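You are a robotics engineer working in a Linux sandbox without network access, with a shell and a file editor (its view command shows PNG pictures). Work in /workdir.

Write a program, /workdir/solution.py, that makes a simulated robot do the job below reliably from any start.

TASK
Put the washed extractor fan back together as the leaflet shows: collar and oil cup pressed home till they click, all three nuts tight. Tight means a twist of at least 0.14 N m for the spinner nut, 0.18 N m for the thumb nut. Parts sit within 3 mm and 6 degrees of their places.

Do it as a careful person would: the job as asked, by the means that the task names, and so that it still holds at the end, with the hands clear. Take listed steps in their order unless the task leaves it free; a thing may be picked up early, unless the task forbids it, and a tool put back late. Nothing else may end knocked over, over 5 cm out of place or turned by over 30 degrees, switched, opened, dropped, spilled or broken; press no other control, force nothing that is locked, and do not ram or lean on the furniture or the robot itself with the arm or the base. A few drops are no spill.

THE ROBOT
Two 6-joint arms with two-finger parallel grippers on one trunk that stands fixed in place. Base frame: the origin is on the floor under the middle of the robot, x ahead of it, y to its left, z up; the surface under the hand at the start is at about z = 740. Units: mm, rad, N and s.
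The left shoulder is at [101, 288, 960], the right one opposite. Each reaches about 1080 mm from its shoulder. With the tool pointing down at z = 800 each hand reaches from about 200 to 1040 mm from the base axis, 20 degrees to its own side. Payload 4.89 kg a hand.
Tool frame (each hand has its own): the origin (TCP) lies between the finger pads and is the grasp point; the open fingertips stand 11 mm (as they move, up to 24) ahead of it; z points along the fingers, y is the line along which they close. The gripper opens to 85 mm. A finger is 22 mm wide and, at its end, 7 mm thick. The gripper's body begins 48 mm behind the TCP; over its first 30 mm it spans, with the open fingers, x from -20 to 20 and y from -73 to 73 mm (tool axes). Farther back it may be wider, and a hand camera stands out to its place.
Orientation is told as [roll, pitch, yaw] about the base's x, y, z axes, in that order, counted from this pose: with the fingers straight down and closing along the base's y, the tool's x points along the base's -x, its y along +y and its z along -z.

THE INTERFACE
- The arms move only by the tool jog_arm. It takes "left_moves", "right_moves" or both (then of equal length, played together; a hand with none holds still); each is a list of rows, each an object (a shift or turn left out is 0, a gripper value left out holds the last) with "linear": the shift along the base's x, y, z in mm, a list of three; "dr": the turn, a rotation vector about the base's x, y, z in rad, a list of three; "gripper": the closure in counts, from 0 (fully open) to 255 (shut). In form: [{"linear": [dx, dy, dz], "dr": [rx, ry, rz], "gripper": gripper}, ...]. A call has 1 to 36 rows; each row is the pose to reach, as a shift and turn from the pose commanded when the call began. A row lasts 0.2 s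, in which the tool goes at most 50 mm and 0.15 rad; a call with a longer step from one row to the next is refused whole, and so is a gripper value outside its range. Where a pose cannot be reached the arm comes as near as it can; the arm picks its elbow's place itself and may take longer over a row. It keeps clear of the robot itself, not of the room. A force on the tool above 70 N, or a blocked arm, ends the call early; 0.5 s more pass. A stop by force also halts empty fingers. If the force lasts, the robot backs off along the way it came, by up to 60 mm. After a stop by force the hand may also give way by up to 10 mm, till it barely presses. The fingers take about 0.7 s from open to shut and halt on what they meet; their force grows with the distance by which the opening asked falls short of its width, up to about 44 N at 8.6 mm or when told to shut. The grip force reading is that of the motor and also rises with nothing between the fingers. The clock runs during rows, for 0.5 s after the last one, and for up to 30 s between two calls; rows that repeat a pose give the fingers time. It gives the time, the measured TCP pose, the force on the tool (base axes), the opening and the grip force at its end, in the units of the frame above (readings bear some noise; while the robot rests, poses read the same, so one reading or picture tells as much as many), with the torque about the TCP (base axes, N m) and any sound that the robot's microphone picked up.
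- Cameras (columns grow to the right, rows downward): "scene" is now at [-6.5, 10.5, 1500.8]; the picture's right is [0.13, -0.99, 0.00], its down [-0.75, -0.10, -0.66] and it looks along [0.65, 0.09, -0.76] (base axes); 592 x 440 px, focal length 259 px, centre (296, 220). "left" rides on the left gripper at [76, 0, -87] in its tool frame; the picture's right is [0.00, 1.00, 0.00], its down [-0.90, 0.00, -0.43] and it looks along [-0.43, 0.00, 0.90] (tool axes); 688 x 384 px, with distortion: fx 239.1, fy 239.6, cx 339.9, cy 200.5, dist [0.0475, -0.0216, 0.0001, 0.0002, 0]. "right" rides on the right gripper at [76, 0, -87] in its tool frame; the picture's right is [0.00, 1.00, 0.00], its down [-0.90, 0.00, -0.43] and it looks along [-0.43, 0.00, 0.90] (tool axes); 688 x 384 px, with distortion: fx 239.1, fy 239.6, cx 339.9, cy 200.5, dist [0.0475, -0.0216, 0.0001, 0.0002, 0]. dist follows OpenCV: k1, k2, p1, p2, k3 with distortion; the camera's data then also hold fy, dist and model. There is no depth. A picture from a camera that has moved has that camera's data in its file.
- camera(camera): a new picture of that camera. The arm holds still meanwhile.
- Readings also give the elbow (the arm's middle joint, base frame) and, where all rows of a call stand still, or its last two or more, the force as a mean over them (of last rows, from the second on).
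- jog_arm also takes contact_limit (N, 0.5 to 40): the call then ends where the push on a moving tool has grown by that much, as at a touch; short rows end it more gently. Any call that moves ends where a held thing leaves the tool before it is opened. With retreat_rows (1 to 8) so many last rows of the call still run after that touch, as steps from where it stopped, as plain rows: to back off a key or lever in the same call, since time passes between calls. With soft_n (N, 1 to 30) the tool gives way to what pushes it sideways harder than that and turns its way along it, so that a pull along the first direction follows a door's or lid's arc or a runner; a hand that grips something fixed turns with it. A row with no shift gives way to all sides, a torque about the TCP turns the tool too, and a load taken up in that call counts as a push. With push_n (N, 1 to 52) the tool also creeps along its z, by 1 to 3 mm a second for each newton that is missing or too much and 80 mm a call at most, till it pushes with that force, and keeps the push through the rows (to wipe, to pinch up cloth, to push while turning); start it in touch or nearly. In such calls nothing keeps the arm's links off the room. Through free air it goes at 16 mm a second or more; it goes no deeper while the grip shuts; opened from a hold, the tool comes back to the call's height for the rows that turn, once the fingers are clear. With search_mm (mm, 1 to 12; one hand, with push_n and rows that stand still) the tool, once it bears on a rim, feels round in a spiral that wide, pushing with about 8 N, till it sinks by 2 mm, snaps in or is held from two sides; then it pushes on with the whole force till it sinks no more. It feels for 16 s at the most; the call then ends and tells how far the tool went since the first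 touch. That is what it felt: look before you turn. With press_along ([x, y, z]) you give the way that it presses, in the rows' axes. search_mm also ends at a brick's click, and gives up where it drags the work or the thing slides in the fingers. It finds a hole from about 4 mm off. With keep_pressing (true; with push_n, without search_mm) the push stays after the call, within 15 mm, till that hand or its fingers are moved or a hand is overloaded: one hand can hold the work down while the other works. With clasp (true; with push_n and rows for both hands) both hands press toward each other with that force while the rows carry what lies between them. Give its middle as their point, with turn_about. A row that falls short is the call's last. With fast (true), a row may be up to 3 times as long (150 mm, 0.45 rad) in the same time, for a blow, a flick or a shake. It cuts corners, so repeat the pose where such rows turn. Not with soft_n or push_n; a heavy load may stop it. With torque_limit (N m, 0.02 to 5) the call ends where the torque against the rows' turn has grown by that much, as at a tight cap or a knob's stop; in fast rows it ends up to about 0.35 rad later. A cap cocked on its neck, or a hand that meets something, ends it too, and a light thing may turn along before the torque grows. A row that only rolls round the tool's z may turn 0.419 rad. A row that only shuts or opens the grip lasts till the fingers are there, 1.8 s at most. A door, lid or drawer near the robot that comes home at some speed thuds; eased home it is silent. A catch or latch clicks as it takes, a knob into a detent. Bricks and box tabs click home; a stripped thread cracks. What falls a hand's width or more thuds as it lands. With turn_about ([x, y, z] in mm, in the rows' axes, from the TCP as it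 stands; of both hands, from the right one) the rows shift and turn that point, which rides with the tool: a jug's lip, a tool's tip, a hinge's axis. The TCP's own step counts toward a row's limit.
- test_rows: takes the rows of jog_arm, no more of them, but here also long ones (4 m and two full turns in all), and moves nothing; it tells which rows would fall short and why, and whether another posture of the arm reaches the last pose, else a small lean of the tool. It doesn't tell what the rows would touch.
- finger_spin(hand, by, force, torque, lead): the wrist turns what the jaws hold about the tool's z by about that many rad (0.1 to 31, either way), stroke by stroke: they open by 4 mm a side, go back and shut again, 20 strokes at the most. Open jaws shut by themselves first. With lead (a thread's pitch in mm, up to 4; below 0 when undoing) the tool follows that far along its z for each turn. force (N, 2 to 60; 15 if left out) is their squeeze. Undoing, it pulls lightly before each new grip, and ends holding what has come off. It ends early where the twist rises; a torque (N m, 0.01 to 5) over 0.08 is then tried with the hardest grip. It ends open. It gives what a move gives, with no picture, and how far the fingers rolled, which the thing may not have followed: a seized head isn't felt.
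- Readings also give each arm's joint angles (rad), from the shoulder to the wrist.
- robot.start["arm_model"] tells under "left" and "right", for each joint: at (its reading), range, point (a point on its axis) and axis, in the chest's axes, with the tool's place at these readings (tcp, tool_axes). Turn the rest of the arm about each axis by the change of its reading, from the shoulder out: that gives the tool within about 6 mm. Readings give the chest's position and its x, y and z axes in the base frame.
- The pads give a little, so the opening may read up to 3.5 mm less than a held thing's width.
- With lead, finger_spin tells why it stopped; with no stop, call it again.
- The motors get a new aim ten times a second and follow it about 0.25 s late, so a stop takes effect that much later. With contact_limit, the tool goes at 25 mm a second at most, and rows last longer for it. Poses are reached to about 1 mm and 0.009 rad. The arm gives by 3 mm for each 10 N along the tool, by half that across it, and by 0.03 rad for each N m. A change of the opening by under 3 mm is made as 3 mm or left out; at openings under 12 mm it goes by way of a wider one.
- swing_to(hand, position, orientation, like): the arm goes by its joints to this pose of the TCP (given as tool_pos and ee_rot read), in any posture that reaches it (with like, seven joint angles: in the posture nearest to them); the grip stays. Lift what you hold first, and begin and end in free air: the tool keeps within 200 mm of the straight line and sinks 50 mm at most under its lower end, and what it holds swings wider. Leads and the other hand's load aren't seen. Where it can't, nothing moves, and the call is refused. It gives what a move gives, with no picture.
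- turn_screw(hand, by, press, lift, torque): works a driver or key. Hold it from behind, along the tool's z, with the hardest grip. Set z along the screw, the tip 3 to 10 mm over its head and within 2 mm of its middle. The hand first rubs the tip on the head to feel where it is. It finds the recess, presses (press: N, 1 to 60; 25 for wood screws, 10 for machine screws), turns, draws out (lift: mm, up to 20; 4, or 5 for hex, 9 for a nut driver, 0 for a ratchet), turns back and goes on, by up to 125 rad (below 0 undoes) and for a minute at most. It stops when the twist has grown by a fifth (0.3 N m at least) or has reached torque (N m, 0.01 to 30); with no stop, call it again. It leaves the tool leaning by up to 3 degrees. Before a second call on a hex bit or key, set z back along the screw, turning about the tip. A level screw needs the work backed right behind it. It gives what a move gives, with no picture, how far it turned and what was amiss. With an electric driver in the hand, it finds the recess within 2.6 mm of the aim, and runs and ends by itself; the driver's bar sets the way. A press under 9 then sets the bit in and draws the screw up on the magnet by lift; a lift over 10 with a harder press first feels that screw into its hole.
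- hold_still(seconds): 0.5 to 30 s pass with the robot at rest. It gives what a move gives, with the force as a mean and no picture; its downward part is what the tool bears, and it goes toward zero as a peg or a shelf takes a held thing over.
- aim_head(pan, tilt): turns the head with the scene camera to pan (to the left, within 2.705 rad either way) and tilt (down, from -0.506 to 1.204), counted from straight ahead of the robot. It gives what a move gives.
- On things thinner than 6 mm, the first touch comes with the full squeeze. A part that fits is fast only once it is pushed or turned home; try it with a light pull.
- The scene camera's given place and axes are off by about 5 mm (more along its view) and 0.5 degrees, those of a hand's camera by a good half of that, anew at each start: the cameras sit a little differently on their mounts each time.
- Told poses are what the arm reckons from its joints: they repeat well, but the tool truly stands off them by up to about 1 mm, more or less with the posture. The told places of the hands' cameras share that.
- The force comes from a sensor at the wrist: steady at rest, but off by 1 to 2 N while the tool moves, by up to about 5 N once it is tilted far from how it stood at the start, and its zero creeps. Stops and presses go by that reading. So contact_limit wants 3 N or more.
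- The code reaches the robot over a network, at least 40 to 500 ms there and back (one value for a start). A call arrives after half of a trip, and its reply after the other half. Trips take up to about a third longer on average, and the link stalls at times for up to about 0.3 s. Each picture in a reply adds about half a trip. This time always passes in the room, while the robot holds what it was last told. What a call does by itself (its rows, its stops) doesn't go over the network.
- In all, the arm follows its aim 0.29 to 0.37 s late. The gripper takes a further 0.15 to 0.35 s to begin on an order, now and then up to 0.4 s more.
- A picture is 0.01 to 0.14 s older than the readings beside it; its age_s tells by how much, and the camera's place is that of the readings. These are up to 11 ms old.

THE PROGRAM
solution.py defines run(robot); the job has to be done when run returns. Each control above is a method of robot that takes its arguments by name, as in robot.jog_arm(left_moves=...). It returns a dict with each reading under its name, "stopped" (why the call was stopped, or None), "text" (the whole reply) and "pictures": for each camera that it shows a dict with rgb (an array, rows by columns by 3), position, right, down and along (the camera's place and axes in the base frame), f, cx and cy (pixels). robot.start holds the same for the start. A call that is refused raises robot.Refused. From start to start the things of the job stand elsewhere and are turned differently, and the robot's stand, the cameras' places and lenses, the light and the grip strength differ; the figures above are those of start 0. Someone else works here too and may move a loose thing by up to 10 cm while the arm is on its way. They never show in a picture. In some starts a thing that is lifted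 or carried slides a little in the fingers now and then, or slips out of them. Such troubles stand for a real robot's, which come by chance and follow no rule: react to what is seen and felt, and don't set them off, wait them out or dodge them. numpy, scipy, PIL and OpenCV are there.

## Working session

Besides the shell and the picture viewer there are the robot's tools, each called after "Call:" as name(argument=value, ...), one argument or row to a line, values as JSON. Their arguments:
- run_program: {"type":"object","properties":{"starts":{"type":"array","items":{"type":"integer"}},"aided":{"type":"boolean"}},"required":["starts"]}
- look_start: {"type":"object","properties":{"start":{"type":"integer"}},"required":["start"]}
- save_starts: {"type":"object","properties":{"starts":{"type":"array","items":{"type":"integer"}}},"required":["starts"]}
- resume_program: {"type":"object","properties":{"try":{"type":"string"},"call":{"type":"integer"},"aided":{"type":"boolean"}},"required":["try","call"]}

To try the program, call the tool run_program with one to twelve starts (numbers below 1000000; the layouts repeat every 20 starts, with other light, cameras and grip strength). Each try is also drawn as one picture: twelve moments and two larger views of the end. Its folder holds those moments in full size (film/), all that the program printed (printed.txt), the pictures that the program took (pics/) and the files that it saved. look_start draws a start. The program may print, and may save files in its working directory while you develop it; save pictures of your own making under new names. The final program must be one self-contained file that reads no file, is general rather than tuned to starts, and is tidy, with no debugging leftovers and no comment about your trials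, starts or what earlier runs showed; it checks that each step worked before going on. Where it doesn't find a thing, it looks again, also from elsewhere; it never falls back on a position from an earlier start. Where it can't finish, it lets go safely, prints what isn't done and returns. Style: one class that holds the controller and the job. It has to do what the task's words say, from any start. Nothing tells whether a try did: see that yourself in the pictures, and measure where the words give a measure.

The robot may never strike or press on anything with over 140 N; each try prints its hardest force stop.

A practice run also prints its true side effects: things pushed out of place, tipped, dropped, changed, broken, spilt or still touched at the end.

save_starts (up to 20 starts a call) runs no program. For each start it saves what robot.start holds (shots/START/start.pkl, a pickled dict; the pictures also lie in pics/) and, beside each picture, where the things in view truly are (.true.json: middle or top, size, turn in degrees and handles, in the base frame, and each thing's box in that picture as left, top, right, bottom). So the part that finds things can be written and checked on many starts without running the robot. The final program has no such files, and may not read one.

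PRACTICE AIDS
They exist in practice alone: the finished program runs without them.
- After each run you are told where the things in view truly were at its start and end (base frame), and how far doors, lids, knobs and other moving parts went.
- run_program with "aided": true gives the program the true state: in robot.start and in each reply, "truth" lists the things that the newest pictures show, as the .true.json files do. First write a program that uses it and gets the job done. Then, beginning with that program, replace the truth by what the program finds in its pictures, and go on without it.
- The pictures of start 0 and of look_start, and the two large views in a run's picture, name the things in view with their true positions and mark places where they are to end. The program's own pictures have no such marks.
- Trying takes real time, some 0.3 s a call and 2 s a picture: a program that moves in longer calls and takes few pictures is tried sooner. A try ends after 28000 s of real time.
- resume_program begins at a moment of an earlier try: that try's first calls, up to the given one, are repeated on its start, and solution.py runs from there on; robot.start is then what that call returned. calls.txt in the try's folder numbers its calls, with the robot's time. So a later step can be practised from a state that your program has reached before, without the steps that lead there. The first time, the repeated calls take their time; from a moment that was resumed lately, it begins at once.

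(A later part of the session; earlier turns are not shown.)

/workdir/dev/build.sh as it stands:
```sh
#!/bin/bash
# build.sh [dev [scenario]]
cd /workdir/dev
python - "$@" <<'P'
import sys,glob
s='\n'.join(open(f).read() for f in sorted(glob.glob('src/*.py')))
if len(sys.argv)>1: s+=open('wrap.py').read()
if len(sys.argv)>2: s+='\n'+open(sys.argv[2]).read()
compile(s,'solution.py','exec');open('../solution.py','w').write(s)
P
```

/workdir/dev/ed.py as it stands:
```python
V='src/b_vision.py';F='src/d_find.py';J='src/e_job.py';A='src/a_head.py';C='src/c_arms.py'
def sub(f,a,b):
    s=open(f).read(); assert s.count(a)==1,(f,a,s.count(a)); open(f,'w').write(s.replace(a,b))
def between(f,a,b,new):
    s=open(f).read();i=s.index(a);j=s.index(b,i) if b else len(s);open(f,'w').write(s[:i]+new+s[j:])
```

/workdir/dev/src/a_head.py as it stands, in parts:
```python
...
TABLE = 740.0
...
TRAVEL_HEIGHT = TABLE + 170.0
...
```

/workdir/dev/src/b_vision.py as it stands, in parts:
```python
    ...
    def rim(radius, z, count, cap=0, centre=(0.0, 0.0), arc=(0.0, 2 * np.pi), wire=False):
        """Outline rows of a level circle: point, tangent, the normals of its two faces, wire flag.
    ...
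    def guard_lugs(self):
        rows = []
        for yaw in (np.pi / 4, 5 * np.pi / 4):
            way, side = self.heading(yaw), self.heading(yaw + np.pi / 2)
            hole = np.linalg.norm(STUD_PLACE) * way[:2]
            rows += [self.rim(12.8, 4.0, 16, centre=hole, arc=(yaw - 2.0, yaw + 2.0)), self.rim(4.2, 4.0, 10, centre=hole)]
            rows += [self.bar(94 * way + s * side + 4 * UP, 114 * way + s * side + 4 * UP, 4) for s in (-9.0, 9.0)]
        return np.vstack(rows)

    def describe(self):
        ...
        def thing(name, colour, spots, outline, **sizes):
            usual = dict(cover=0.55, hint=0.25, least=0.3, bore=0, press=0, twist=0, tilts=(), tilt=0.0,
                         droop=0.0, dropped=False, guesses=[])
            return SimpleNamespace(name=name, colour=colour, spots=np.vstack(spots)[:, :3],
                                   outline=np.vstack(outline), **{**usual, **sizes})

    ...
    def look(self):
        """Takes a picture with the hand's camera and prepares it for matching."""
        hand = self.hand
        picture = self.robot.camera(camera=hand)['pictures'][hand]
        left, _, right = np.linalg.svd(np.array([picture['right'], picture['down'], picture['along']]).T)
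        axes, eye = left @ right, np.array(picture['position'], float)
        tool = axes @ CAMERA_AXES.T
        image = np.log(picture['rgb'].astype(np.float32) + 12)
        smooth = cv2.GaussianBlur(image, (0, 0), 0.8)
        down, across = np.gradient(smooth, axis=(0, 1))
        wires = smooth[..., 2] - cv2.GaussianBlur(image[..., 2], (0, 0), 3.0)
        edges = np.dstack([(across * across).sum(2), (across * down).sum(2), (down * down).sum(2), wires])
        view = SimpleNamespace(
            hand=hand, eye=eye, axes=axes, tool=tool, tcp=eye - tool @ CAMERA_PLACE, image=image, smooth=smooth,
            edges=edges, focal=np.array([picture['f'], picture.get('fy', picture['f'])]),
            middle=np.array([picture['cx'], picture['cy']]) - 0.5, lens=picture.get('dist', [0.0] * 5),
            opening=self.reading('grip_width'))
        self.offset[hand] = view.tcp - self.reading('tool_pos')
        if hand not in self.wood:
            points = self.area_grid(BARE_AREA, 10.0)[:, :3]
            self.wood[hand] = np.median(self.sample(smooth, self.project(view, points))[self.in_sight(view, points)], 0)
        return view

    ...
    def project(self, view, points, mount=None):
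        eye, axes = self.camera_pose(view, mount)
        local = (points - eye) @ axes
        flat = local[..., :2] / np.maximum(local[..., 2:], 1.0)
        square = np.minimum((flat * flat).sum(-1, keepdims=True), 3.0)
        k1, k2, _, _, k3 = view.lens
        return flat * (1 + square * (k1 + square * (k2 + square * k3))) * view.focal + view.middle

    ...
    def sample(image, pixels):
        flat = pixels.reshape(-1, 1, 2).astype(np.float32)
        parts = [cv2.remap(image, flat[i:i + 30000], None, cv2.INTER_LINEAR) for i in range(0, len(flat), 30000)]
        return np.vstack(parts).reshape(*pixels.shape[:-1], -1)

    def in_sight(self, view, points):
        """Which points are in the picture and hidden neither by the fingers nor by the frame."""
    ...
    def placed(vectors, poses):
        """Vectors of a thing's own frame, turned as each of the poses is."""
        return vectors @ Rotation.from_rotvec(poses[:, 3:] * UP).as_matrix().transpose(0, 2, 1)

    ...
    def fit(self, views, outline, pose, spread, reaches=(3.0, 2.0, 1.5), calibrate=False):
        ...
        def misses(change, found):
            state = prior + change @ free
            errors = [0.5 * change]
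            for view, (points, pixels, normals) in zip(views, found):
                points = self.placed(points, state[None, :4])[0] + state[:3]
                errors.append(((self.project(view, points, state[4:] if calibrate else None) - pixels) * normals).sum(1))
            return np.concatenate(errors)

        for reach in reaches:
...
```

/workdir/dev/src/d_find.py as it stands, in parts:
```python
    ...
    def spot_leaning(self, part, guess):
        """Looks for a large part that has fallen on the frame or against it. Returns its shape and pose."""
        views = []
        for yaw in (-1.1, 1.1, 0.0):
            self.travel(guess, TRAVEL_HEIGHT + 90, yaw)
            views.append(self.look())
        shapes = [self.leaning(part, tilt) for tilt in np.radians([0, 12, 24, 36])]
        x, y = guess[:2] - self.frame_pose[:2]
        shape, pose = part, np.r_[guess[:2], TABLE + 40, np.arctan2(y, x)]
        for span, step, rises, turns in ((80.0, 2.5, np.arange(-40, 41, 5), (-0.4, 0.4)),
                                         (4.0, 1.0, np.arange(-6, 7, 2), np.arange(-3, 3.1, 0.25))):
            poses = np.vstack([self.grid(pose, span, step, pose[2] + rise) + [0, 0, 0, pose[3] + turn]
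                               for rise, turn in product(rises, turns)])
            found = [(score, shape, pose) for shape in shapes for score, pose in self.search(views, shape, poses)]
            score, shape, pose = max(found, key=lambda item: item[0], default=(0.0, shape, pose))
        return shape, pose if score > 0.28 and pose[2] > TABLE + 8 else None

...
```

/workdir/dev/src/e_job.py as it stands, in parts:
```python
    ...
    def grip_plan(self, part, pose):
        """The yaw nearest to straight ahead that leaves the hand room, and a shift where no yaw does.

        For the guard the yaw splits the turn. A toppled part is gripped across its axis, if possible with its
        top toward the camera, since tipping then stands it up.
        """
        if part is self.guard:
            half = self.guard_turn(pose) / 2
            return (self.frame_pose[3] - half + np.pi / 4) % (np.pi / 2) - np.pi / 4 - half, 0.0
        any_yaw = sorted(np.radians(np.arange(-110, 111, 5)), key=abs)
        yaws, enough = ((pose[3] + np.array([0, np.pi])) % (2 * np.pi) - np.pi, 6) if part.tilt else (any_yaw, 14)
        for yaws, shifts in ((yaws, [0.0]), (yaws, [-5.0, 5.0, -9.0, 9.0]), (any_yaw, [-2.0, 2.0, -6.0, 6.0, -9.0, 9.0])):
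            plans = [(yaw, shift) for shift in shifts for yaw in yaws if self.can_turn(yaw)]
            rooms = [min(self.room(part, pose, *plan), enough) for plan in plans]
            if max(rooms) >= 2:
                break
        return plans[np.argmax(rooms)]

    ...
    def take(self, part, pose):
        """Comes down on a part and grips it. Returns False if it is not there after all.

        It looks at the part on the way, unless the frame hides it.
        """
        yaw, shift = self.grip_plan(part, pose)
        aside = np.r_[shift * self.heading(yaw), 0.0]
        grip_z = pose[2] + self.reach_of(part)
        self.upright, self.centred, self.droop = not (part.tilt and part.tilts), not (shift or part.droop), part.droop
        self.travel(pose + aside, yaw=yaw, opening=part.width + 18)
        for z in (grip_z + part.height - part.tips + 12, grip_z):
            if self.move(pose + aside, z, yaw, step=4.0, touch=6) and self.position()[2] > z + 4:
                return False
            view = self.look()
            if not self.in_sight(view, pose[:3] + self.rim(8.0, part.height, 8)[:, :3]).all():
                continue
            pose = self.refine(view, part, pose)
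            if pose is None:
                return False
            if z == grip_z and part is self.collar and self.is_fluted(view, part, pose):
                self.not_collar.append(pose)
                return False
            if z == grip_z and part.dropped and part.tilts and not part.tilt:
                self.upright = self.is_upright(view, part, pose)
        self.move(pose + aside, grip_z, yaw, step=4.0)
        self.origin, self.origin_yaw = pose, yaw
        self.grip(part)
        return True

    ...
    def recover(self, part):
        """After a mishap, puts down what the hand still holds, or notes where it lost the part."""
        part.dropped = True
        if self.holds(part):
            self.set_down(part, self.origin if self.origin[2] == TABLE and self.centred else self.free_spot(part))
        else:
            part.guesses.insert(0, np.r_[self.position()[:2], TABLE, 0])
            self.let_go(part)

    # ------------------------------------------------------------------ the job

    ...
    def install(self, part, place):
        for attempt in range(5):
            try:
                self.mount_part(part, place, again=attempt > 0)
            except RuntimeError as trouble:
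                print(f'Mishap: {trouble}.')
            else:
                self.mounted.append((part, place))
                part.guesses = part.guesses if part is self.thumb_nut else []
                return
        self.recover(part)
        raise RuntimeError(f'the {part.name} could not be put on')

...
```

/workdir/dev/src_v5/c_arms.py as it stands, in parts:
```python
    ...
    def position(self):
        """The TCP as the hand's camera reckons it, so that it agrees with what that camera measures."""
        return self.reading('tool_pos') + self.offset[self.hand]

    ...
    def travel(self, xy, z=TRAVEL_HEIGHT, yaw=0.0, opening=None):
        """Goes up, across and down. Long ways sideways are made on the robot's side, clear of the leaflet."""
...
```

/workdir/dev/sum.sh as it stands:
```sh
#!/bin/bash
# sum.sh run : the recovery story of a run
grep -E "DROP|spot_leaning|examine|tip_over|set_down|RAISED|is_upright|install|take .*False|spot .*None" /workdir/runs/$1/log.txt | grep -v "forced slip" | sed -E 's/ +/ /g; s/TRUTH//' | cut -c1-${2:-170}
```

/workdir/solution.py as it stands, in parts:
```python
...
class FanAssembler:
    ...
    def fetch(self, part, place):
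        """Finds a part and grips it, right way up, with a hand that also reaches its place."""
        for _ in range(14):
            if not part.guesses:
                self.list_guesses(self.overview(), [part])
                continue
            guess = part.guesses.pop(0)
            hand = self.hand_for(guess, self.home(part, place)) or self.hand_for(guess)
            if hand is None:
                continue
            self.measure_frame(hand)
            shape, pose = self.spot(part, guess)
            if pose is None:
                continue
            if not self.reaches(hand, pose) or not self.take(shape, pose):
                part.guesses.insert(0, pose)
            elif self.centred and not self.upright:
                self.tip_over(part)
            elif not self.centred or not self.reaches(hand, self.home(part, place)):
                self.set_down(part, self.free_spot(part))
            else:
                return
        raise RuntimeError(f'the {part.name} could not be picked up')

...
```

```bash
cd /workdir/dev; for s in 0 4 9; do echo "== $s"; ./sum.sh 031_start$s 200 | tail -32; cat ../runs/031_start$s/printed.txt | tail -8 | cut -c1-200; done
```

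```text
== 0
 #155 p40 t277 spot_leaning l (propeller) -> (propeller/24 [ 647.3 -57.1 755. -125.6])  [([650.0, -53.0, 777.0], 24)]
 #170 p42 t340 set_down l (propeller) -> None 
DROP propeller [([-31.0, -45.0, 70.0], 19)]
 #214 p54 t394 spot_leaning l (propeller) -> (propeller/36 [591.3 50.5 761. -96.5])  [([615.0, 77.0, 810.0], 19)]
 #217 p54 t430 take l (propeller/36) -> False 
 #229 p58 t444 spot_leaning l (propeller) -> (propeller/36 [ 573.8 94.5 761. -164.8])  [([615.0, 77.0, 810.0], 19)]
 #232 p58 t481 take l (propeller/36) -> False 
 #244 p62 t495 spot_leaning l (propeller) -> (propeller/36 [ 574.8 92.5 761. -164.9])  [([616.0, 77.0, 810.0], 18)]
 #247 p62 t532 take l (propeller/36) -> False 
 #259 p66 t546 spot_leaning l (propeller) -> (propeller/36 [ 600.8 48.5 765. -105.9])  [([616.0, 77.0, 810.0], 18)]
 #262 p66 t583 take l (propeller/36) -> False 
 #274 p70 t597 spot_leaning l (propeller) -> (propeller/36 [ 573.3 94.5 765. -144.7])  [([616.0, 77.0, 810.0], 18)]
 #279 p71 t636 take l (propeller/36) -> False 
 #291 p75 t649 spot_leaning l (propeller) -> (propeller/36 [ 607.3 45.5 765. -136.4])  [([616.0, 76.0, 810.0], 18)]
 #294 p75 t686 take l (propeller/36) -> False 
 #306 p79 t700 spot_leaning l (propeller) -> (propeller/36 [ 571.3 96.5 760. -125.6])  [([616.0, 76.0, 810.0], 18)]
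 #309 p79 t737 take l (propeller/36) -> False 
 #321 p83 t750 spot_leaning l (propeller) -> (propeller/36 [ 603.3 48.5 765. -109.6])  [([616.0, 77.0, 810.0], 18)]
 #324 p83 t787 take l (propeller/36) -> False 
 #336 p87 t801 spot_leaning l (propeller) -> (propeller/24 [ 572.3 92.5 765. -143.3])  [([616.0, 77.0, 810.0], 18)]
 #341 p88 t840 take l (propeller/24) -> False 
 #353 p92 t854 spot_leaning l (propeller) -> (propeller/36 [ 604.3 47. 765. -106.7])  [([616.0, 76.0, 810.0], 19)]
 #356 p92 t890 take l (propeller/36) -> False 
 #368 p96 t904 spot_leaning l (propeller) -> (propeller/36 [ 574.3 92. 763. -142.3])  [([616.0, 76.0, 810.0], 18)]
 #373 p97 t943 take l (propeller/36) -> False 
 #385 p101 t957 spot_leaning l (propeller) -> (propeller/36 [ 609.3 44.5 765. -134.5])  [([617.0, 76.0, 810.0], 18)]
 #388 p101 t993 take l (propeller/36) -> False 
 #400 p105 t1007 spot_leaning l (propeller) -> (propeller/36 [587.8 49.5 758. -78.2])  [([617.0, 75.0, 810.0], 18)]
 #403 p105 t1044 take l (propeller/36) -> False 
 #415 p109 t1058 spot_leaning l (propeller) -> (propeller/36 [ 605.3 47. 765. -106. ])  [([618.0, 76.0, 811.0], 13)]
 #418 p109 t1094 take l (propeller/36) -> False 
 #418 p109 fetch (propeller [0. 0.]) RAISED the propeller could not be picked up
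DROP propeller [   8. -116.] p24 [([9.0, -163.0, 40.0], 28)]
Mishap: forced slip.
EVENT 131 252.1 None stopped in row 5 (left hand): the held thing left the tool; the commanded pose i [651.8, -46.8, 962.4]
Mishap: stopped in row 5 (left hand): the held thing left the tool; the commanded pose is now the measured one.
DROP propeller [-56. -58.] p47 [([-31.0, -45.0, 70.0], 19)]
Mishap: forced slip.
GAVE UP
== 4
 #60 p16 t135 install r (collar) -> None 
DROP propeller [([41.0, -196.0, 16.0], 0)]
 #109 p28 t207 spot_leaning l (propeller) -> (propeller/12 None)  [([771.0, -140.0, 756.0], 0)]
DROP propeller [([21.0, -93.0, 76.0], 0)]
 #153 p39 t299 spot_leaning l (propeller) -> (propeller/12 [748.6 -34.7 798. 1.7])  [([751.0, -36.0, 816.0], 0)]
 #167 p41 t359 set_down l (propeller) -> None 
 #193 p47 t404 install l (propeller) -> None 
 #224 p53 t614 install l (spinner nut) -> None 
 #248 p57 t668 set_down r (oil cup) -> None 
 #261 p61 t687 take r (oil cup) -> False 
 #275 p65 t708 take r (oil cup) -> False 
 #289 p69 t729 take r (oil cup) -> False 
 #303 p73 t750 take r (oil cup) -> False 
 #325 p78 line_up (oil cup [653.7 -40. 800. 276.8]) RAISED the oil cup does not sit well in the fingers
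 #331 p78 t799 set_down r (oil cup) -> None 
 #355 p86 t829 examine r (oil cup) -> (oil cup/90 [419.5 1.3 740. 90. ]) 
 #372 p88 t867 tip_over r (oil cup) -> None 
 #386 p93 t886 examine r (oil cup) -> (oil cup [410.6 0.7 740. 315. ]) 
 #392 p95 t898 is_upright r (view oil cup) -> False 
 #402 p95 t922 tip_over r (oil cup) -> None 
 #416 p100 t941 examine r (oil cup) -> (oil cup/90 [416.6 14.9 740. 110. ]) 
 #432 p102 t977 tip_over r (oil cup) -> None 
 #446 p107 t996 examine r (oil cup) -> (oil cup [411.2 4.4 740. 300. ]) 
 #452 p109 t1008 is_upright r (view oil cup) -> True 
 #469 p110 t1042 install r (oil cup) -> None 
DROP guard [([-5.0, 157.0, 73.0], 30)]
 #510 p122 t1105 spot_leaning l (guard) -> (guard/36 None)  [([725.0, 214.0, 813.0], 30)]
 #517 p125 t1146 spot l (guard) -> (guard None)  [([725.0, 214.0, 813.0], 30)]
 #700 p187 fetch (guard [0. 0.]) RAISED the guard could not be picked up
DROP propeller [  19. -137.] p21 [([41.0, -196.0, 16.0], 0)]
Mishap: forced slip.
DROP propeller [ 18. -91.] p32 [([21.0, -93.0, 76.0], 0)]
Mishap: forced slip.
Mishap: the oil cup does not sit well in the fingers.
DROP guard [-8. 76.] p115 [([-5.0, 157.0, 73.0], 30)]
Mishap: forced slip.
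GAVE UP
== 9
 #62 p16 t144 install r (collar) -> None 
DROP propeller [([34.0, -191.0, 16.0], 0)]
 #104 p25 spot_leaning (propeller [ 763. -139.6 740. 0. ]) RAISED the left hand fell short of its aim
 #104 p25 spot (propeller [ 763. -139.6 740. 0. ]) RAISED the left hand fell short of its aim
 #104 p25 fetch (propeller [0. 0.]) RAISED the left hand fell short of its aim
 #130 p32 t240 spot_leaning l (propeller) -> (propeller/12 None)  [([758.0, -167.0, 756.0], 0)]
 #168 p43 t340 spot_leaning r (propeller) -> (propeller/12 None)  [([758.0, -167.0, 756.0], 0)]
DROP propeller [([28.0, -177.0, 38.0], 26)]
 #206 p51 spot_leaning (propeller [ 752.4 -140.8 740. 0. ]) RAISED the left hand fell short of its aim
 #206 p51 spot (propeller [ 752.4 -140.8 740. 0. ]) RAISED the left hand fell short of its aim
 #206 p51 fetch (propeller [0. 0.]) RAISED the left hand fell short of its aim
 #233 p58 t465 spot_leaning l (propeller) -> (propeller/24 [ 750.5 -158. 756. -62.1])  [([752.0, -153.0, 778.0], 26)]
 #242 p60 take (propeller/24 [ 750.5 -158. 756. -62.1]) RAISED the fingers missed the propeller
 #242 p60 fetch (propeller [0. 0.]) RAISED the fingers missed the propeller
 #244 p60 install (propeller [0. 0.]) RAISED the propeller could not be put on
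DROP propeller [  39. -164.] p21 [([34.0, -191.0, 16.0], 0)]
Mishap: forced slip.
Mishap: the left hand fell short of its aim.
DROP propeller [  29. -165.] p47 [([28.0, -177.0, 38.0], 26)]
Mishap: forced slip.
Mishap: the left hand fell short of its aim.
Mishap: the fingers missed the propeller.
Stopped: the propeller could not be put on. Not done: propeller, spinner nut, oil cup, guard, thumb nut, thumb nut
```

```bash
cd /workdir/dev; cat wrap.py; cat sc7.py; cat off.py
```

```text
# ---- dev wrapper
import pickle as _pk, time as _time, traceback as _tb
np.set_printoptions(suppress=True, precision=1, linewidth=200)
_LOG = open('log.txt', 'w'); _ALL = open('all.txt', 'w')
_NAMES = {'collar': 'shaft collar', 'propeller': 'fan propeller', 'guard': 'fan guard', 'frame': 'fan frame'}
def _log(*a): print(*a, file=_LOG, flush=True)
def _short(v):
    if isinstance(v, SimpleNamespace): return getattr(v, 'name', 'view') + ('/%.0f' % np.degrees(v.tilt) if getattr(v, 'tilt', 0) else '')
    if isinstance(v, np.ndarray) and v.shape == (4,): return str(np.r_[v[:3], np.degrees(v[3:])])
    if isinstance(v, (tuple, list)): return '(' + ' '.join(_short(u) for u in v[:6]) + ')'
    if isinstance(v, (float, np.floating)): return '%.2f' % v
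    return str(v)
class _Spy:
    def __init__(s, robot):
        s.r = robot; s.start = robot.start; s.last = robot.start; s.n = 0; s.calls = 0; s.truth = []; s.Refused = robot.Refused; s.job = None
    def __getattr__(s, name):
        def f(**k):
            s.calls += 1
            d = getattr(s.r, name)(**k)
            if name == 'camera':
                h = k['camera']; s.n += 1; s.truth = d.get('truth', []); j = s.job
                _pk.dump({'pic': d['pictures'][h], 'truth': s.truth, 'hand': h, 'w': s.last.get(h + '_grip_width'), 'tcp': s.last.get(h + '_tool_pos'),
                          'mount': dict(j.mount), 'wood': dict(j.wood), 'frame': j.frame_pose}, open('p%03d.pkl' % s.n, 'wb'))
            elif 'left_tool_pos' in d:
                s.last = d; h = k.get('hand') or ('left' if 'left_moves' in k else 'right')
                o = {a: b for a, b in k.items() if 'moves' not in a and a != 'hand'}
                print(s.calls, name, o, str(k.get(h + '_moves', [''])[-1])[:0], np.array(k.get(h + '_moves', [{}])[-1].get('linear', [])), d['time'], h, d[h + '_tool_pos'], d[h + '_ee_rot'], d[h + '_ft_force'], d[h + '_moment'], d[h + '_grip_width'], 'GF', d[h + '_gripper_force'], d[h + '_joint angles'], d.get('stopped'), d.get('heard'), file=_ALL, flush=True)
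                if o or d.get('stopped') or d.get('heard'):
                    _log('      #%d %s t%.0f' % (s.calls, name, d['time']), o, d[h + '_tool_pos'], d[h + '_ee_rot'], 'F', d[h + '_ft_force'], 'w', d[h + '_grip_width'], str(d.get('stopped')).replace('the force on the tool changed by as much as was asked', 'touch').split(';')[0][:150], d.get('heard'), d.get('fingers rolled', ''))
                if d.get('heard') not in (None, 'snap') or 'left the tool' in str(d.get('stopped')): print('EVENT', s.calls, d['time'], d.get('heard'), str(d.get('stopped'))[:80], d[h + '_tool_pos'])
            return d
        return f
def _trace(name):
    f = getattr(FanAssembler, name)
    def g(self, *a, **k):
        spy = self.robot
        if name == 'fetch' and _NEG: self.measure_frame(self.hand_for(self.home(*a))); _log('NEG'); self.seen_on(*a)
        try: r = f(self, *a, **k)
        except RuntimeError as e:
            _log('   #%d p%d' % (spy.calls, spy.n), name, _short(a), 'RAISED', e); raise
        extra = ''
        if name == 'refine' and r is not None:
            T = [t for t in spy.truth if t['name'] == _NAMES.get(a[1].name, a[1].name)]
            extra = 's %.2f fr %.2f in %s' % (self.match([a[0]], a[1].outline, r[None])[0], self.match([a[0]], self.frame_edges, self.frame_pose[None])[0], (r[:3] - a[0].tcp) @ a[0].tool)
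            if T:
                t = min(T, key=lambda t: np.hypot(*(t['centre'][:2] - r[:2])))
                extra += ' err %s yaw %.1f tilt %s' % (np.r_[r[:2] - t['centre'][:2], r[2] - t['foot_top_z'][0]], (np.degrees(r[3]) - t['yaw'] + 90) % 180 - 90, t['tilt'])
        if name == 'measure_frame':
            T = [t for t in spy.truth if t['name'] == 'fan frame']
            extra = _short(self.frame_pose) + (' err %s' % (self.frame_pose[:2] - T[0]['centre'][:2]) if T else '')
        if name in ('seen_on', 'spot', 'spot_leaning'):
            extra = ' TRUTH ' + str([(np.array(t['centre']).round().tolist(), t['tilt']) for t in spy.truth if t['name'] == _NAMES.get(a[0].name, a[0].name)])
        if name in ('lower', 'tighten'): extra = 'foot %.1f' % (self.position()[2] - self.reach_of(a[0]) - TABLE)
        if name == 'list_guesses': extra = ' '.join(p.name + str([g[:2].round().tolist() for g in p.guesses]) for p in a[1])
        _log('   #%d p%d t%.0f' % (spy.calls, spy.n, spy.last['time']), name, self.hand[0], _short([x for x in a if not isinstance(x, (np.ndarray, list))]), '->', _short(r), extra)
        return r
    setattr(FanAssembler, name, g)
_NEG = False
for _n in ('find_frame', 'measure_frame', 'list_guesses', 'refine', 'spot', 'grip_plan', 'take', 'fetch', 'line_up', 'lower', 'press_home', 'tighten', 'install', 'set_down', 'seen_on', 'recover', "spot_leaning", "tip_over", "examine", "is_upright", "free_spot"):
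    if hasattr(FanAssembler, _n): _trace(_n)
def run(robot):
    spy = _Spy(robot); spy.job = FanAssembler(spy); t0 = _time.process_time()
    if '_scenario' in globals(): _scenario(spy.job, spy)
    try: spy.job.run()
    except Exception: print(_tb.format_exc()[-700:])
    _log('cpu', _time.process_time() - t0)
def _scenario(j,spy):
    carry=j.carry;done={};line_up=j.line_up
    rng=np.random.default_rng(int(spy.start['right_tool_pos'][0]*10)+_SEED)
    def lu(part,xy):
        if part.name in _DROP and done.get(part.name,0)<_N:
            done[part.name]=done.get(part.name,0)+1
            p=j.position()[:2];d=p-xy[:2];d=d/np.linalg.norm(d)*rng.uniform(*_DIST)
            carry(part,xy[:2]+d,j.angles()[2])
            j.jog([{'linear':[0,0,0],'gripper':j.counts(part.width+8)}]*3);j.set_fingers(0)
            j.look();T=[((np.array(t['centre'])-j.frame_pose[:3]).round().tolist(),t['tilt']) for t in spy.truth if t['name']==_NAMES.get(part.name,part.name)]
            print('DROP',part.name,d.round(),'p%d'%spy.n,T);_log('DROP',part.name,T)
            raise RuntimeError('forced slip')
        return line_up(part,xy)
    j.line_up=lu
    fetch=j.fetch
    def f(part,place):
        try: return fetch(part,place)
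        except RuntimeError as e:
            if 'picked up' in str(e): raise KeyboardInterrupt
            raise
    j.fetch=f
    run=j.run
    def r():
        try: run()
        except KeyboardInterrupt: print('GAVE UP')
    j.run=r
import sys,pickle,glob,time,numpy as np,cv2
np.set_printoptions(suppress=True,linewidth=220,precision=2)
src=''.join(open(f).read()+('\n' if 'a_head' not in f else '') for f in sorted(glob.glob('/workdir/dev/src/*.py')))
ns={};exec(src,ns);globals().update({k:v for k,v in ns.items() if not k.startswith('__')})
def load(f): return pickle.load(open(f,'rb'))
class Off(FanAssembler):
    def __init__(s):
        s.robot=s;s.wood={};s.offset={};s.mounted=[];s.not_collar=[];s.first_views=[];s.first_places=[];s.mount={h:np.zeros(6) for h in('left','right')};s.frame_pose=None;s.describe()
    def camera(s,camera): return {'pictures':{camera:s.d['pic']}}
    def reading(s,n): return s.w if n=='grip_width' else np.zeros(3)
    def view(s,f,w=85):
        s.d=load(f+'.pkl');s.w=s.d.get('w',w);s.hand=s.d['hand'];v=s.look();v.truth=s.d['truth'];v.rgb=s.d['pic']['rgb'];return v
    def logged(s,d,n):
        q=load(f'{d}/p{n:03d}.pkl');s.mount=q['mount'];s.wood=q['wood'];s.frame_pose=None if q['frame'] is None else q['frame'][[0,1,2,-1]];return s.view(f'{d}/p{n:03d}')
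    def things(s): return {'fan frame':s.frame,'shaft collar':s.collar,'fan propeller':s.propeller,'spinner nut':s.spinner,'oil cup':s.cup,'fan guard':s.guard,'thumb nut':s.thumb_nut}
    def draw(s,v,outline,pose,k=3,half=60):
        im=cv2.resize(v.rgb,None,fx=k,fy=k,interpolation=cv2.INTER_CUBIC);p,n,ok=s.trace(v,outline,pose[None])
        for u in p[ok]: cv2.circle(im,tuple((((u+.5)*k-.5)*16).astype(int).tolist()),14,(255,0,0),-1,cv2.LINE_AA,4)
        u=(np.clip(p[0].mean(0),0,[687,383])*k).astype(int);h=half*k
        return np.pad(im,((h,h),(h,h),(0,0)))[u[1]:u[1]+2*h,u[0]:u[0]+2*h][::-1,::-1,::-1].copy()
def sheet(ims,nc,f='/tmp/a.png'):
    ims=list(ims)
    while len(ims)%nc: ims.append(np.zeros_like(ims[0]))
    cv2.imwrite(f,np.vstack([np.hstack(ims[i:i+nc]) for i in range(0,len(ims),nc)]))
```

```bash
cd /workdir/runs; sed -n '/^10[0-6] /p;/^20[3-7] /p;/^23[4-9] /p;/^24[0-3] /p' 031_start9/all.txt | cut -c1-260; echo; grep -n -E "#(23[0-9]|24[0-9]|25[0-9]|26[0-9]|27[0-9]|3[0-3][0-9]) " 031_start4/log.txt | cut -c1-220
```

```text
100 jog_arm {}  [ 0.   0.  29.9] 198.5 left [722.8, 22.9, 909.6] [0.002, 0.002, 0.796] [0.9, 0.3, 0.5] [-0.04, 0.12, 0.0] 58.3 GF 0.0 [0.365, 0.745, 0.0, 1.136, 1.88, 1.571, 1.161] None None
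101 jog_arm {}  [-25.    0.5  35.3] 200.8 left [697.9, 23.0, 944.7] [-0.005, -0.005, 0.002] [0.9, -0.2, -0.9] [0.03, 0.12, -0.01] 85.2 GF 0.1 [0.377, 0.661, 0.0, 1.192, 1.861, 1.567, 0.377] None None
103 jog_arm {}  [   0.  -163.2   55.2] 203.4 left [698.7, -139.7, 1000.7] [0.0, 0.002, 0.004] [0.9, 0.2, 0.0] [-0.02, 0.14, 0.0] 85.2 GF 0.1 [0.56, 0.962, 0.0, 0.506, 1.466, 1.571, 0.565] None None
104 jog_arm {}  [64.4 -0.5 -0.8] 205.6 left [737.5, -139.3, 999.1] [-0.002, -0.005, -0.689] [0.3, 0.0, 0.1] [-0.03, 0.04, 0.01] 85.2 GF 0.2 [0.536, 1.199, 0.0, 0.042, 1.246, 1.569, -0.154] None None
105 jog_arm {}  [] 207.3 left [737.3, -139.2, 999.1] [-0.002, -0.005, -0.689] [0.2, 0.4, 0.1] [-0.06, 0.03, 0.01] 56.4 GF 0.1 [0.536, 1.199, 0.0, 0.042, 1.246, 1.569, -0.152] None None
106 jog_arm {}  [  0.    0.  -89.2] 209.5 left [736.9, -138.7, 909.9] [0.005, 0.006, -0.687] [1.3, -0.1, -0.2] [0.01, 0.19, 0.03] 56.4 GF 0.0 [0.538, 1.089, 0.0, 0.492, 1.576, 1.576, -0.15] None None
203 jog_arm {}  [-24.9  -0.   35. ] 423.4 left [697.3, 22.1, 945.4] [-0.002, 0.0, 0.004] [0.7, -0.9, -0.3] [0.12, 0.09, -0.01] 85.2 GF 0.1 [0.379, 0.665, 0.0, 1.183, 1.848, 1.569, 0.382] None None
205 jog_arm {}  [   0.  -163.4   54.6] 426.0 left [697.8, -141.6, 999.3] [0.0, 0.002, 0.004] [0.1, 0.3, 0.0] [-0.05, 0.01, 0.0] 85.2 GF 0.0 [0.564, 0.965, 0.0, 0.506, 1.47, 1.571, 0.567] None None
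206 jog_arm {}  [54.7  0.3  0.7] 428.4 left [737.1, -139.9, 999.1] [0.003, -0.005, -0.824] [0.4, -0.2, 0.1] [0.03, 0.05, -0.01] 85.2 GF 0.0 [0.538, 1.201, 0.0, 0.04, 1.246, 1.573, -0.284] None None
207 jog_arm {}  [] 430.1 left [737.0, -139.9, 999.1] [0.003, -0.004, -0.822] [0.2, -0.3, 0.5] [0.03, 0.04, -0.01] 56.4 GF 0.0 [0.539, 1.201, 0.0, 0.042, 1.246, 1.573, -0.284] None None
235 jog_arm {}  [0. 0. 0.] 497.2 left [736.3, -139.2, 998.5] [0.0, -0.002, 0.451] [0.6, -0.1, 0.2] [0.01, 0.09, -0.01] 85.2 GF 0.0 [0.538, 1.19, 0.0, 0.061, 1.253, 1.571, 0.988] None None
236 jog_arm {}  [ 14.2 -19.3 -89. ] 500.7 left [750.6, -158.4, 909.6] [0.002, -0.001, 2.056] [0.0, -0.1, 0.3] [0.01, -0.01, -0.01] 58.3 GF 0.1 [0.548, 1.258, 0.0, 0.157, 1.412, 1.571, 2.604] None None
237 jog_arm {'contact_limit': 6}  [ -0.1  -0.1 -87.8] 506.2 left [750.0, -159.0, 822.1] [0.002, -0.001, 2.054] [-0.1, 0.0, 0.2] [0.0, -0.01, 0.0] 58.3 GF 0.1 [0.548, 1.232, 0.0, 0.433, 1.663, 1.571, 2.604] None None
239 jog_arm {'contact_limit': 6}  [ -1.8   2.5 -20.2] 509.1 left [748.2, -156.2, 802.5] [-0.007, 0.001, 2.063] [-0.2, -0.4, 0.2] [0.04, -0.04, -0.01] 58.3 GF 0.0 [0.548, 1.22, 0.0, 0.51, 1.735, 1.576, 2.613] None None
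241 jog_arm {}  [-1.9 -5.1 -0.6] 511.2 left [746.7, -161.1, 801.8] [0.002, -0.002, 2.065] [0.3, -0.2, 0.5] [0.02, 0.05, 0.0] 58.3 GF 0.1 [0.553, 1.239, 0.0, 0.471, 1.709, 1.571, 2.616] None None
242 jog_arm {}  [] 513.1 left [746.7, -161.3, 801.7] [0.002, 0.0, 2.063] [-0.2, 0.1, 0.2] [-0.02, -0.02, -0.01] 0.0 GF 24.6 [0.553, 1.237, 0.0, 0.475, 1.712, 1.569, 2.615] None None
243 jog_arm {}  [] 515.1 left [746.7, -161.3, 801.7] [0.002, 0.0, 2.063] [-0.2, 0.2, 0.1] [-0.04, -0.02, 0.0] 55.5 GF 0.1 [0.553, 1.237, 0.0, 0.475, 1.712, 1.569, 2.615] None None

109:   #230 p54 t626 measure_frame r (right) -> None [729.8  56.5 740.  276.8] err [-0.2 -1.5]
110:   #233 p55 t631 refine r (view oil cup) -> [793.5 -65.5 740.    0. ] s 0.42 fr 0.82 in [   7.8   34.5 -169.8] err [0.5 0.5 3. ] yaw 62.0 tilt 90
111:   #233 p55 t631 spot r (oil cup) -> (oil cup [793.5 -65.5 740.    0. ])  TRUTH [([793.0, -66.0, 755.0], 90)]
112:   #234 p55 t631 grip_plan r (oil cup) -> (1.66 -9.00) 
113:      #236 jog_arm t642 {'contact_limit': 6} [794.6, -73.1, 805.5] [0.0, 0.001, 1.653] F [0.8, 0.3, -0.6] w 48.2 None None 
114:   #237 p56 t642 refine r (view oil cup) -> [790.6 -63.2 740.    0. ] s 0.44 fr 0.27 in [ 11.9   3.  -65.5] err [-2.4  2.8  3. ] yaw 62.0 tilt 90
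115:      #238 jog_arm t645 {'contact_limit': 6} [791.1, -70.4, 777.3] [0.002, 0.002, 1.661] F [0.9, -0.1, 0.2] w 48.2 None None 
116:   #239 p57 t645 refine r (view oil cup) -> [794.8 -64.9 740.    0. ] s 0.36 fr 0.00 in [  6.8  -4.3 -37.7] err [1.8 1.1 3. ] yaw 62.0 tilt 90
117:   #241 p57 t649 take r (oil cup) -> True 
118:   #241 p57 t649 free_spot r (oil cup) -> [412.5   0.  740.    0. ] 
119:   #241 p57 t649 grip_plan r (oil cup) -> (0.00 0.00) 
120:      #246 jog_arm t664 {'contact_limit': 4} [412.8, 2.0, 777.8] [0.002, 0.0, -0.003] F [0.7, -0.2, 0.6] w 30.2 stopped in row 14 (right hand): touch None 
121:   #248 p57 t668 set_down r (oil cup) -> None 
122:   #253 p58 t672 measure_frame r (right) -> None [729.7  56.3 740.  276.8] err [-0.3 -1.7]
123:   #255 p59 t675 refine r (view oil cup) -> [413.6   0.3 740.    0. ] s 0.42 fr 0.00 in [   0.7   -0.8 -169.6] err [-2.4 -1.7  4. ] yaw -2.0 tilt 90
124:   #255 p59 t675 spot r (oil cup) -> (oil cup [413.6   0.3 740.    0. ])  TRUTH [([416.0, 2.0, 755.0], 90)]
125:   #256 p59 t675 grip_plan r (oil cup) -> (0.00 0.00) 
126:      #258 jog_arm t684 {'contact_limit': 6} [414.2, 2.2, 805.2] [-0.007, -0.004, -0.004] F [0.6, -0.6, -0.6] w 48.2 None None 
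127:   #259 p60 t684 refine r (view oil cup) -> [410.7   1.6 740.    0. ] s 0.38 fr 0.00 in [ -3.3   0.9 -65.4] err [-5.3 -0.4  4. ] yaw -2.0 tilt 90
128:      #260 jog_arm t687 {'contact_limit': 6} [411.4, 2.2, 777.4] [0.002, -0.001, 0.005] F [-0.1, -0.2, -0.7] w 47.9 None None 
129:   #261 p61 t687 refine r (view oil cup) -> None 
130:   #261 p61 t687 take r (oil cup) -> False 
131:   #267 p62 t693 measure_frame r (right) -> None [729.6  56.5 740.  276.8] err [-0.4 -1.5]
132:   #269 p63 t696 refine r (view oil cup) -> [413.3   2.7 740.    0. ] s 0.43 fr 0.00 in [  -0.3    2.8 -169.6] err [-2.7  0.7  4. ] yaw -2.0 tilt 90
133:   #269 p63 t696 spot r (oil cup) -> (oil cup [413.3   2.7 740.    0. ])  TRUTH [([416.0, 2.0, 755.0], 90)]
134:   #270 p63 t696 grip_plan r (oil cup) -> (0.00 0.00) 
135:      #272 jog_arm t705 {'contact_limit': 6} [414.4, 3.7, 804.4] [-0.007, -0.007, -0.004] F [0.6, -0.1, -0.9] w 48.2 None None 
136:   #273 p64 t705 refine r (view oil cup) -> [408.7   0.8 740.    0. ] s 0.40 fr 0.00 in [ -5.4  -1.6 -64.4] err [-7.3 -1.2  4. ] yaw -2.0 tilt 90
137:      #274 jog_arm t708 {'contact_limit': 6} [408.9, 1.8, 777.4] [0.0, 0.003, 0.005] F [0.7, -0.2, -1.0] w 48.2 None None 
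138:   #275 p65 t708 refine r (view oil cup) -> None 
139:   #275 p65 t708 take r (oil cup) -> False 
153:      #300 jog_arm t747 {'contact_limit': 6} [413.0, 4.0, 806.0] [-0.007, 0.004, 0.005] F [0.5, -0.1, -0.6] w 48.2 None None 
154:   #301 p72 t747 refine r (view oil cup) -> [408.4   0.5 740.    0. ] s 0.41 fr 0.00 in [ -4.   -1.9 -65.8] err [-7.6 -1.5  4. ] yaw -2.0 tilt 90
155:      #302 jog_arm t750 {'contact_limit': 6} [409.3, 1.7, 777.5] [0.002, 0.004, -0.003] F [0.5, -0.3, -0.9] w 48.2 None None 
156:   #303 p73 t750 refine r (view oil cup) -> None 
157:   #303 p73 t750 take r (oil cup) -> False 
158:   #309 p74 t756 measure_frame r (right) -> None [729.8  56.6 740.  276.8] err [-0.2 -1.4]
159:   #311 p75 t759 refine r (view oil cup) -> [413.3   2.5 740.    0. ] s 0.44 fr 0.00 in [  -0.1    1.  -170.4] err [-2.7  0.5  4. ] yaw -2.0 tilt 90
160:   #311 p75 t759 spot r (oil cup) -> (oil cup [413.3   2.5 740.    0. ])  TRUTH [([416.0, 2.0, 755.0], 90)]
161:   #312 p75 t759 grip_plan r (oil cup) -> (0.00 0.00) 
162:      #314 jog_arm t768 {'contact_limit': 6} [414.2, 2.9, 805.5] [-0.005, 0.0, -0.002] F [0.6, -0.2, -1.0] w 48.2 None None 
163:   #315 p76 t768 refine r (view oil cup) -> [408.2   0.9 740.    0. ] s 0.38 fr 0.00 in [ -5.6  -0.7 -65.4] err [-7.8 -1.1  4. ] yaw -2.0 tilt 90
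164:      #316 jog_arm t771 {'contact_limit': 6} [408.6, 2.5, 777.2] [0.004, 0.001, -0.002] F [0.8, -0.7, -0.7] w 48.2 None None 
165:   #317 p77 t771 refine r (view oil cup) -> [409.1   1.2 740.    0. ] s 0.38 fr 0.00 in [  1.2  -0.2 -37.3] err [-6.9 -0.8  4. ] yaw -2.0 tilt 90
166:   #319 p77 t775 take r (oil cup) -> True 
167:   #320 p77 t775 fetch r (oil cup) -> None 
168:      #324 jog_arm t784 {'contact_limit': 8} [653.7, -38.2, 854.7] [0.0, 0.006, -0.002] F [-0.1, -0.1, -0.3] w 29.9 None None 
169:   #325 p78 t784 refine r (view oil cup) -> [646.6 -39.7 817.5  -0.1] s 0.45 fr 0.71 in [ -6.3  -0.3 -37.4] err [-13.4  -1.7   3.5] yaw -4.1 tilt 91
170:   #325 p78 line_up (oil cup [653.7 -40.  800.  276.8]) RAISED the oil cup does not sit well in the fingers
171:   #325 p78 t784 grip_plan r (oil cup) -> (0.00 0.00) 
172:      #329 jog_arm t795 {'contact_limit': 4} [409.7, 2.4, 777.2] [0.001, 0.004, -0.002] F [0.6, -0.3, -0.7] w 29.9 stopped in row 13 (right hand): touch None 
173:   #331 p78 t799 set_down r (oil cup) -> None 
174:   #331 p78 t799 recover r (oil cup) -> None 
175:   #334 p79 t802 measure_frame r (right) -> None [729.8  56.6 740.  276.8] err [-0.2 -1.4]
176:   #339 p81 t808 seen_on r (oil cup) -> None  TRUTH [([419.0, 3.0, 755.0], 90)]
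```

```bash
cd /workdir/dev; cp -r src src_v6; python - <<'E'
from ed import *
sub(F,"self.travel(guess, TRAVEL_HEIGHT + 90, yaw)\n","self.travel(guess[:2] - [45, 0], TRAVEL_HEIGHT + 90, yaw)\n")
sub(J,'''        """After a mishap, puts down what the hand still holds, or notes where it lost the part."""
        part.dropped = True
''','''        """After a mishap, puts down what the hand still holds, or notes where it lost the part.

        From then on that part, and any that it may have fallen on, is not taken to stand upright.
        """
        here = self.position()[:2]
        for other in self.parts:
            near = any(np.linalg.norm(pose[:2] - here) < part.radius + 90 for pose in other.guesses)
            other.upset |= other is part or near and bool(other.tilts)
''')
sub(J,"part.guesses.insert(0, np.r_[self.position()[:2], TABLE, 0])","part.guesses.insert(0, np.r_[here, TABLE, 0])")
sub(J,"for attempt in range(5):","for attempt in range(7):")
sub(J,'''        for yaws, shifts in ((yaws, [0.0]), (yaws, [-5.0, 5.0, -9.0, 9.0]), (any_yaw, [-2.0, 2.0, -6.0, 6.0, -9.0, 9.0])):
''','''        choices = (yaws, [0.0]), (yaws, [-5.0, 5.0, -9.0, 9.0]), (any_yaw, [-2.0, 2.0, -6.0, 6.0, -9.0, 9.0])
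        for yaws, shifts in choices:
''')
sub(V,'''            rows += [self.rim(12.8, 4.0, 16, centre=hole, arc=(yaw - 2.0, yaw + 2.0)), self.rim(4.2, 4.0, 10, centre=hole)]
''','''            rows.append(self.rim(12.8, 4.0, 16, centre=hole, arc=(yaw - 2.0, yaw + 2.0)))
            rows.append(self.rim(4.2, 4.0, 10, centre=hole))
''')
sub(V,'''            self.wood[hand] = np.median(self.sample(smooth, self.project(view, points))[self.in_sight(view, points)], 0)
''','''            shades = self.sample(smooth, self.project(view, points))
            self.wood[hand] = np.median(shades[self.in_sight(view, points)], 0)
''')
sub(V,'''                points = self.placed(points, state[None, :4])[0] + state[:3]
                errors.append(((self.project(view, points, state[4:] if calibrate else None) - pixels) * normals).sum(1))
''','''                points = self.placed(points, state[None, :4])[0] + state[:3]
                drawn = self.project(view, points, state[4:] if calibrate else None)
                errors.append(((drawn - pixels) * normals).sum(1))
''')
E
sed -i 's/\.dropped/.upset/g; s/dropped=False/upset=False/' src/*.py
grep -n "dropped\|upset" src/*.py *.py | grep -v "^src_v" | cut -c1-170; awk 'length>120{print FILENAME": "FNR": "length}' src/*.py
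```

```text
src/b_vision.py:73:                         droop=0.0, upset=False, guesses=[])
src/d_find.py:126:        """Tells from its silhouettes how a dropped part rests. Returns its posture and pose."""
src/d_find.py:161:        if part.upset and part.name in TIERS and self.skyline(guess[:2], part.radius + 40) > TABLE:
src/d_find.py:165:        toppled = part.upset and part.tilts
src/e_job.py:113:            if z == grip_z and part.upset and part.tilts and not part.tilt:
src/e_job.py:242:            other.upset |= other is part or near and bool(other.tilts)
t16.py:5:for p in o.parts: p.dropped=True
```

```bash
cd /workdir/dev; python - <<'E'
from ed import *
sub(J,'''        for _ in range(14):
            if not part.guesses:''','''        for attempt in range(14):
            part.upset |= attempt > 4
            if not part.guesses:''')
E
./build.sh dev; tail -5 ../solution.py
```

```text
    spy = _Spy(robot); spy.job = FanAssembler(spy); t0 = _time.process_time()
    if '_scenario' in globals(): _scenario(spy.job, spy)
    try: spy.job.run()
    except Exception: print(_tb.format_exc()[-700:])
    _log('cpu', _time.process_time() - t0)
```

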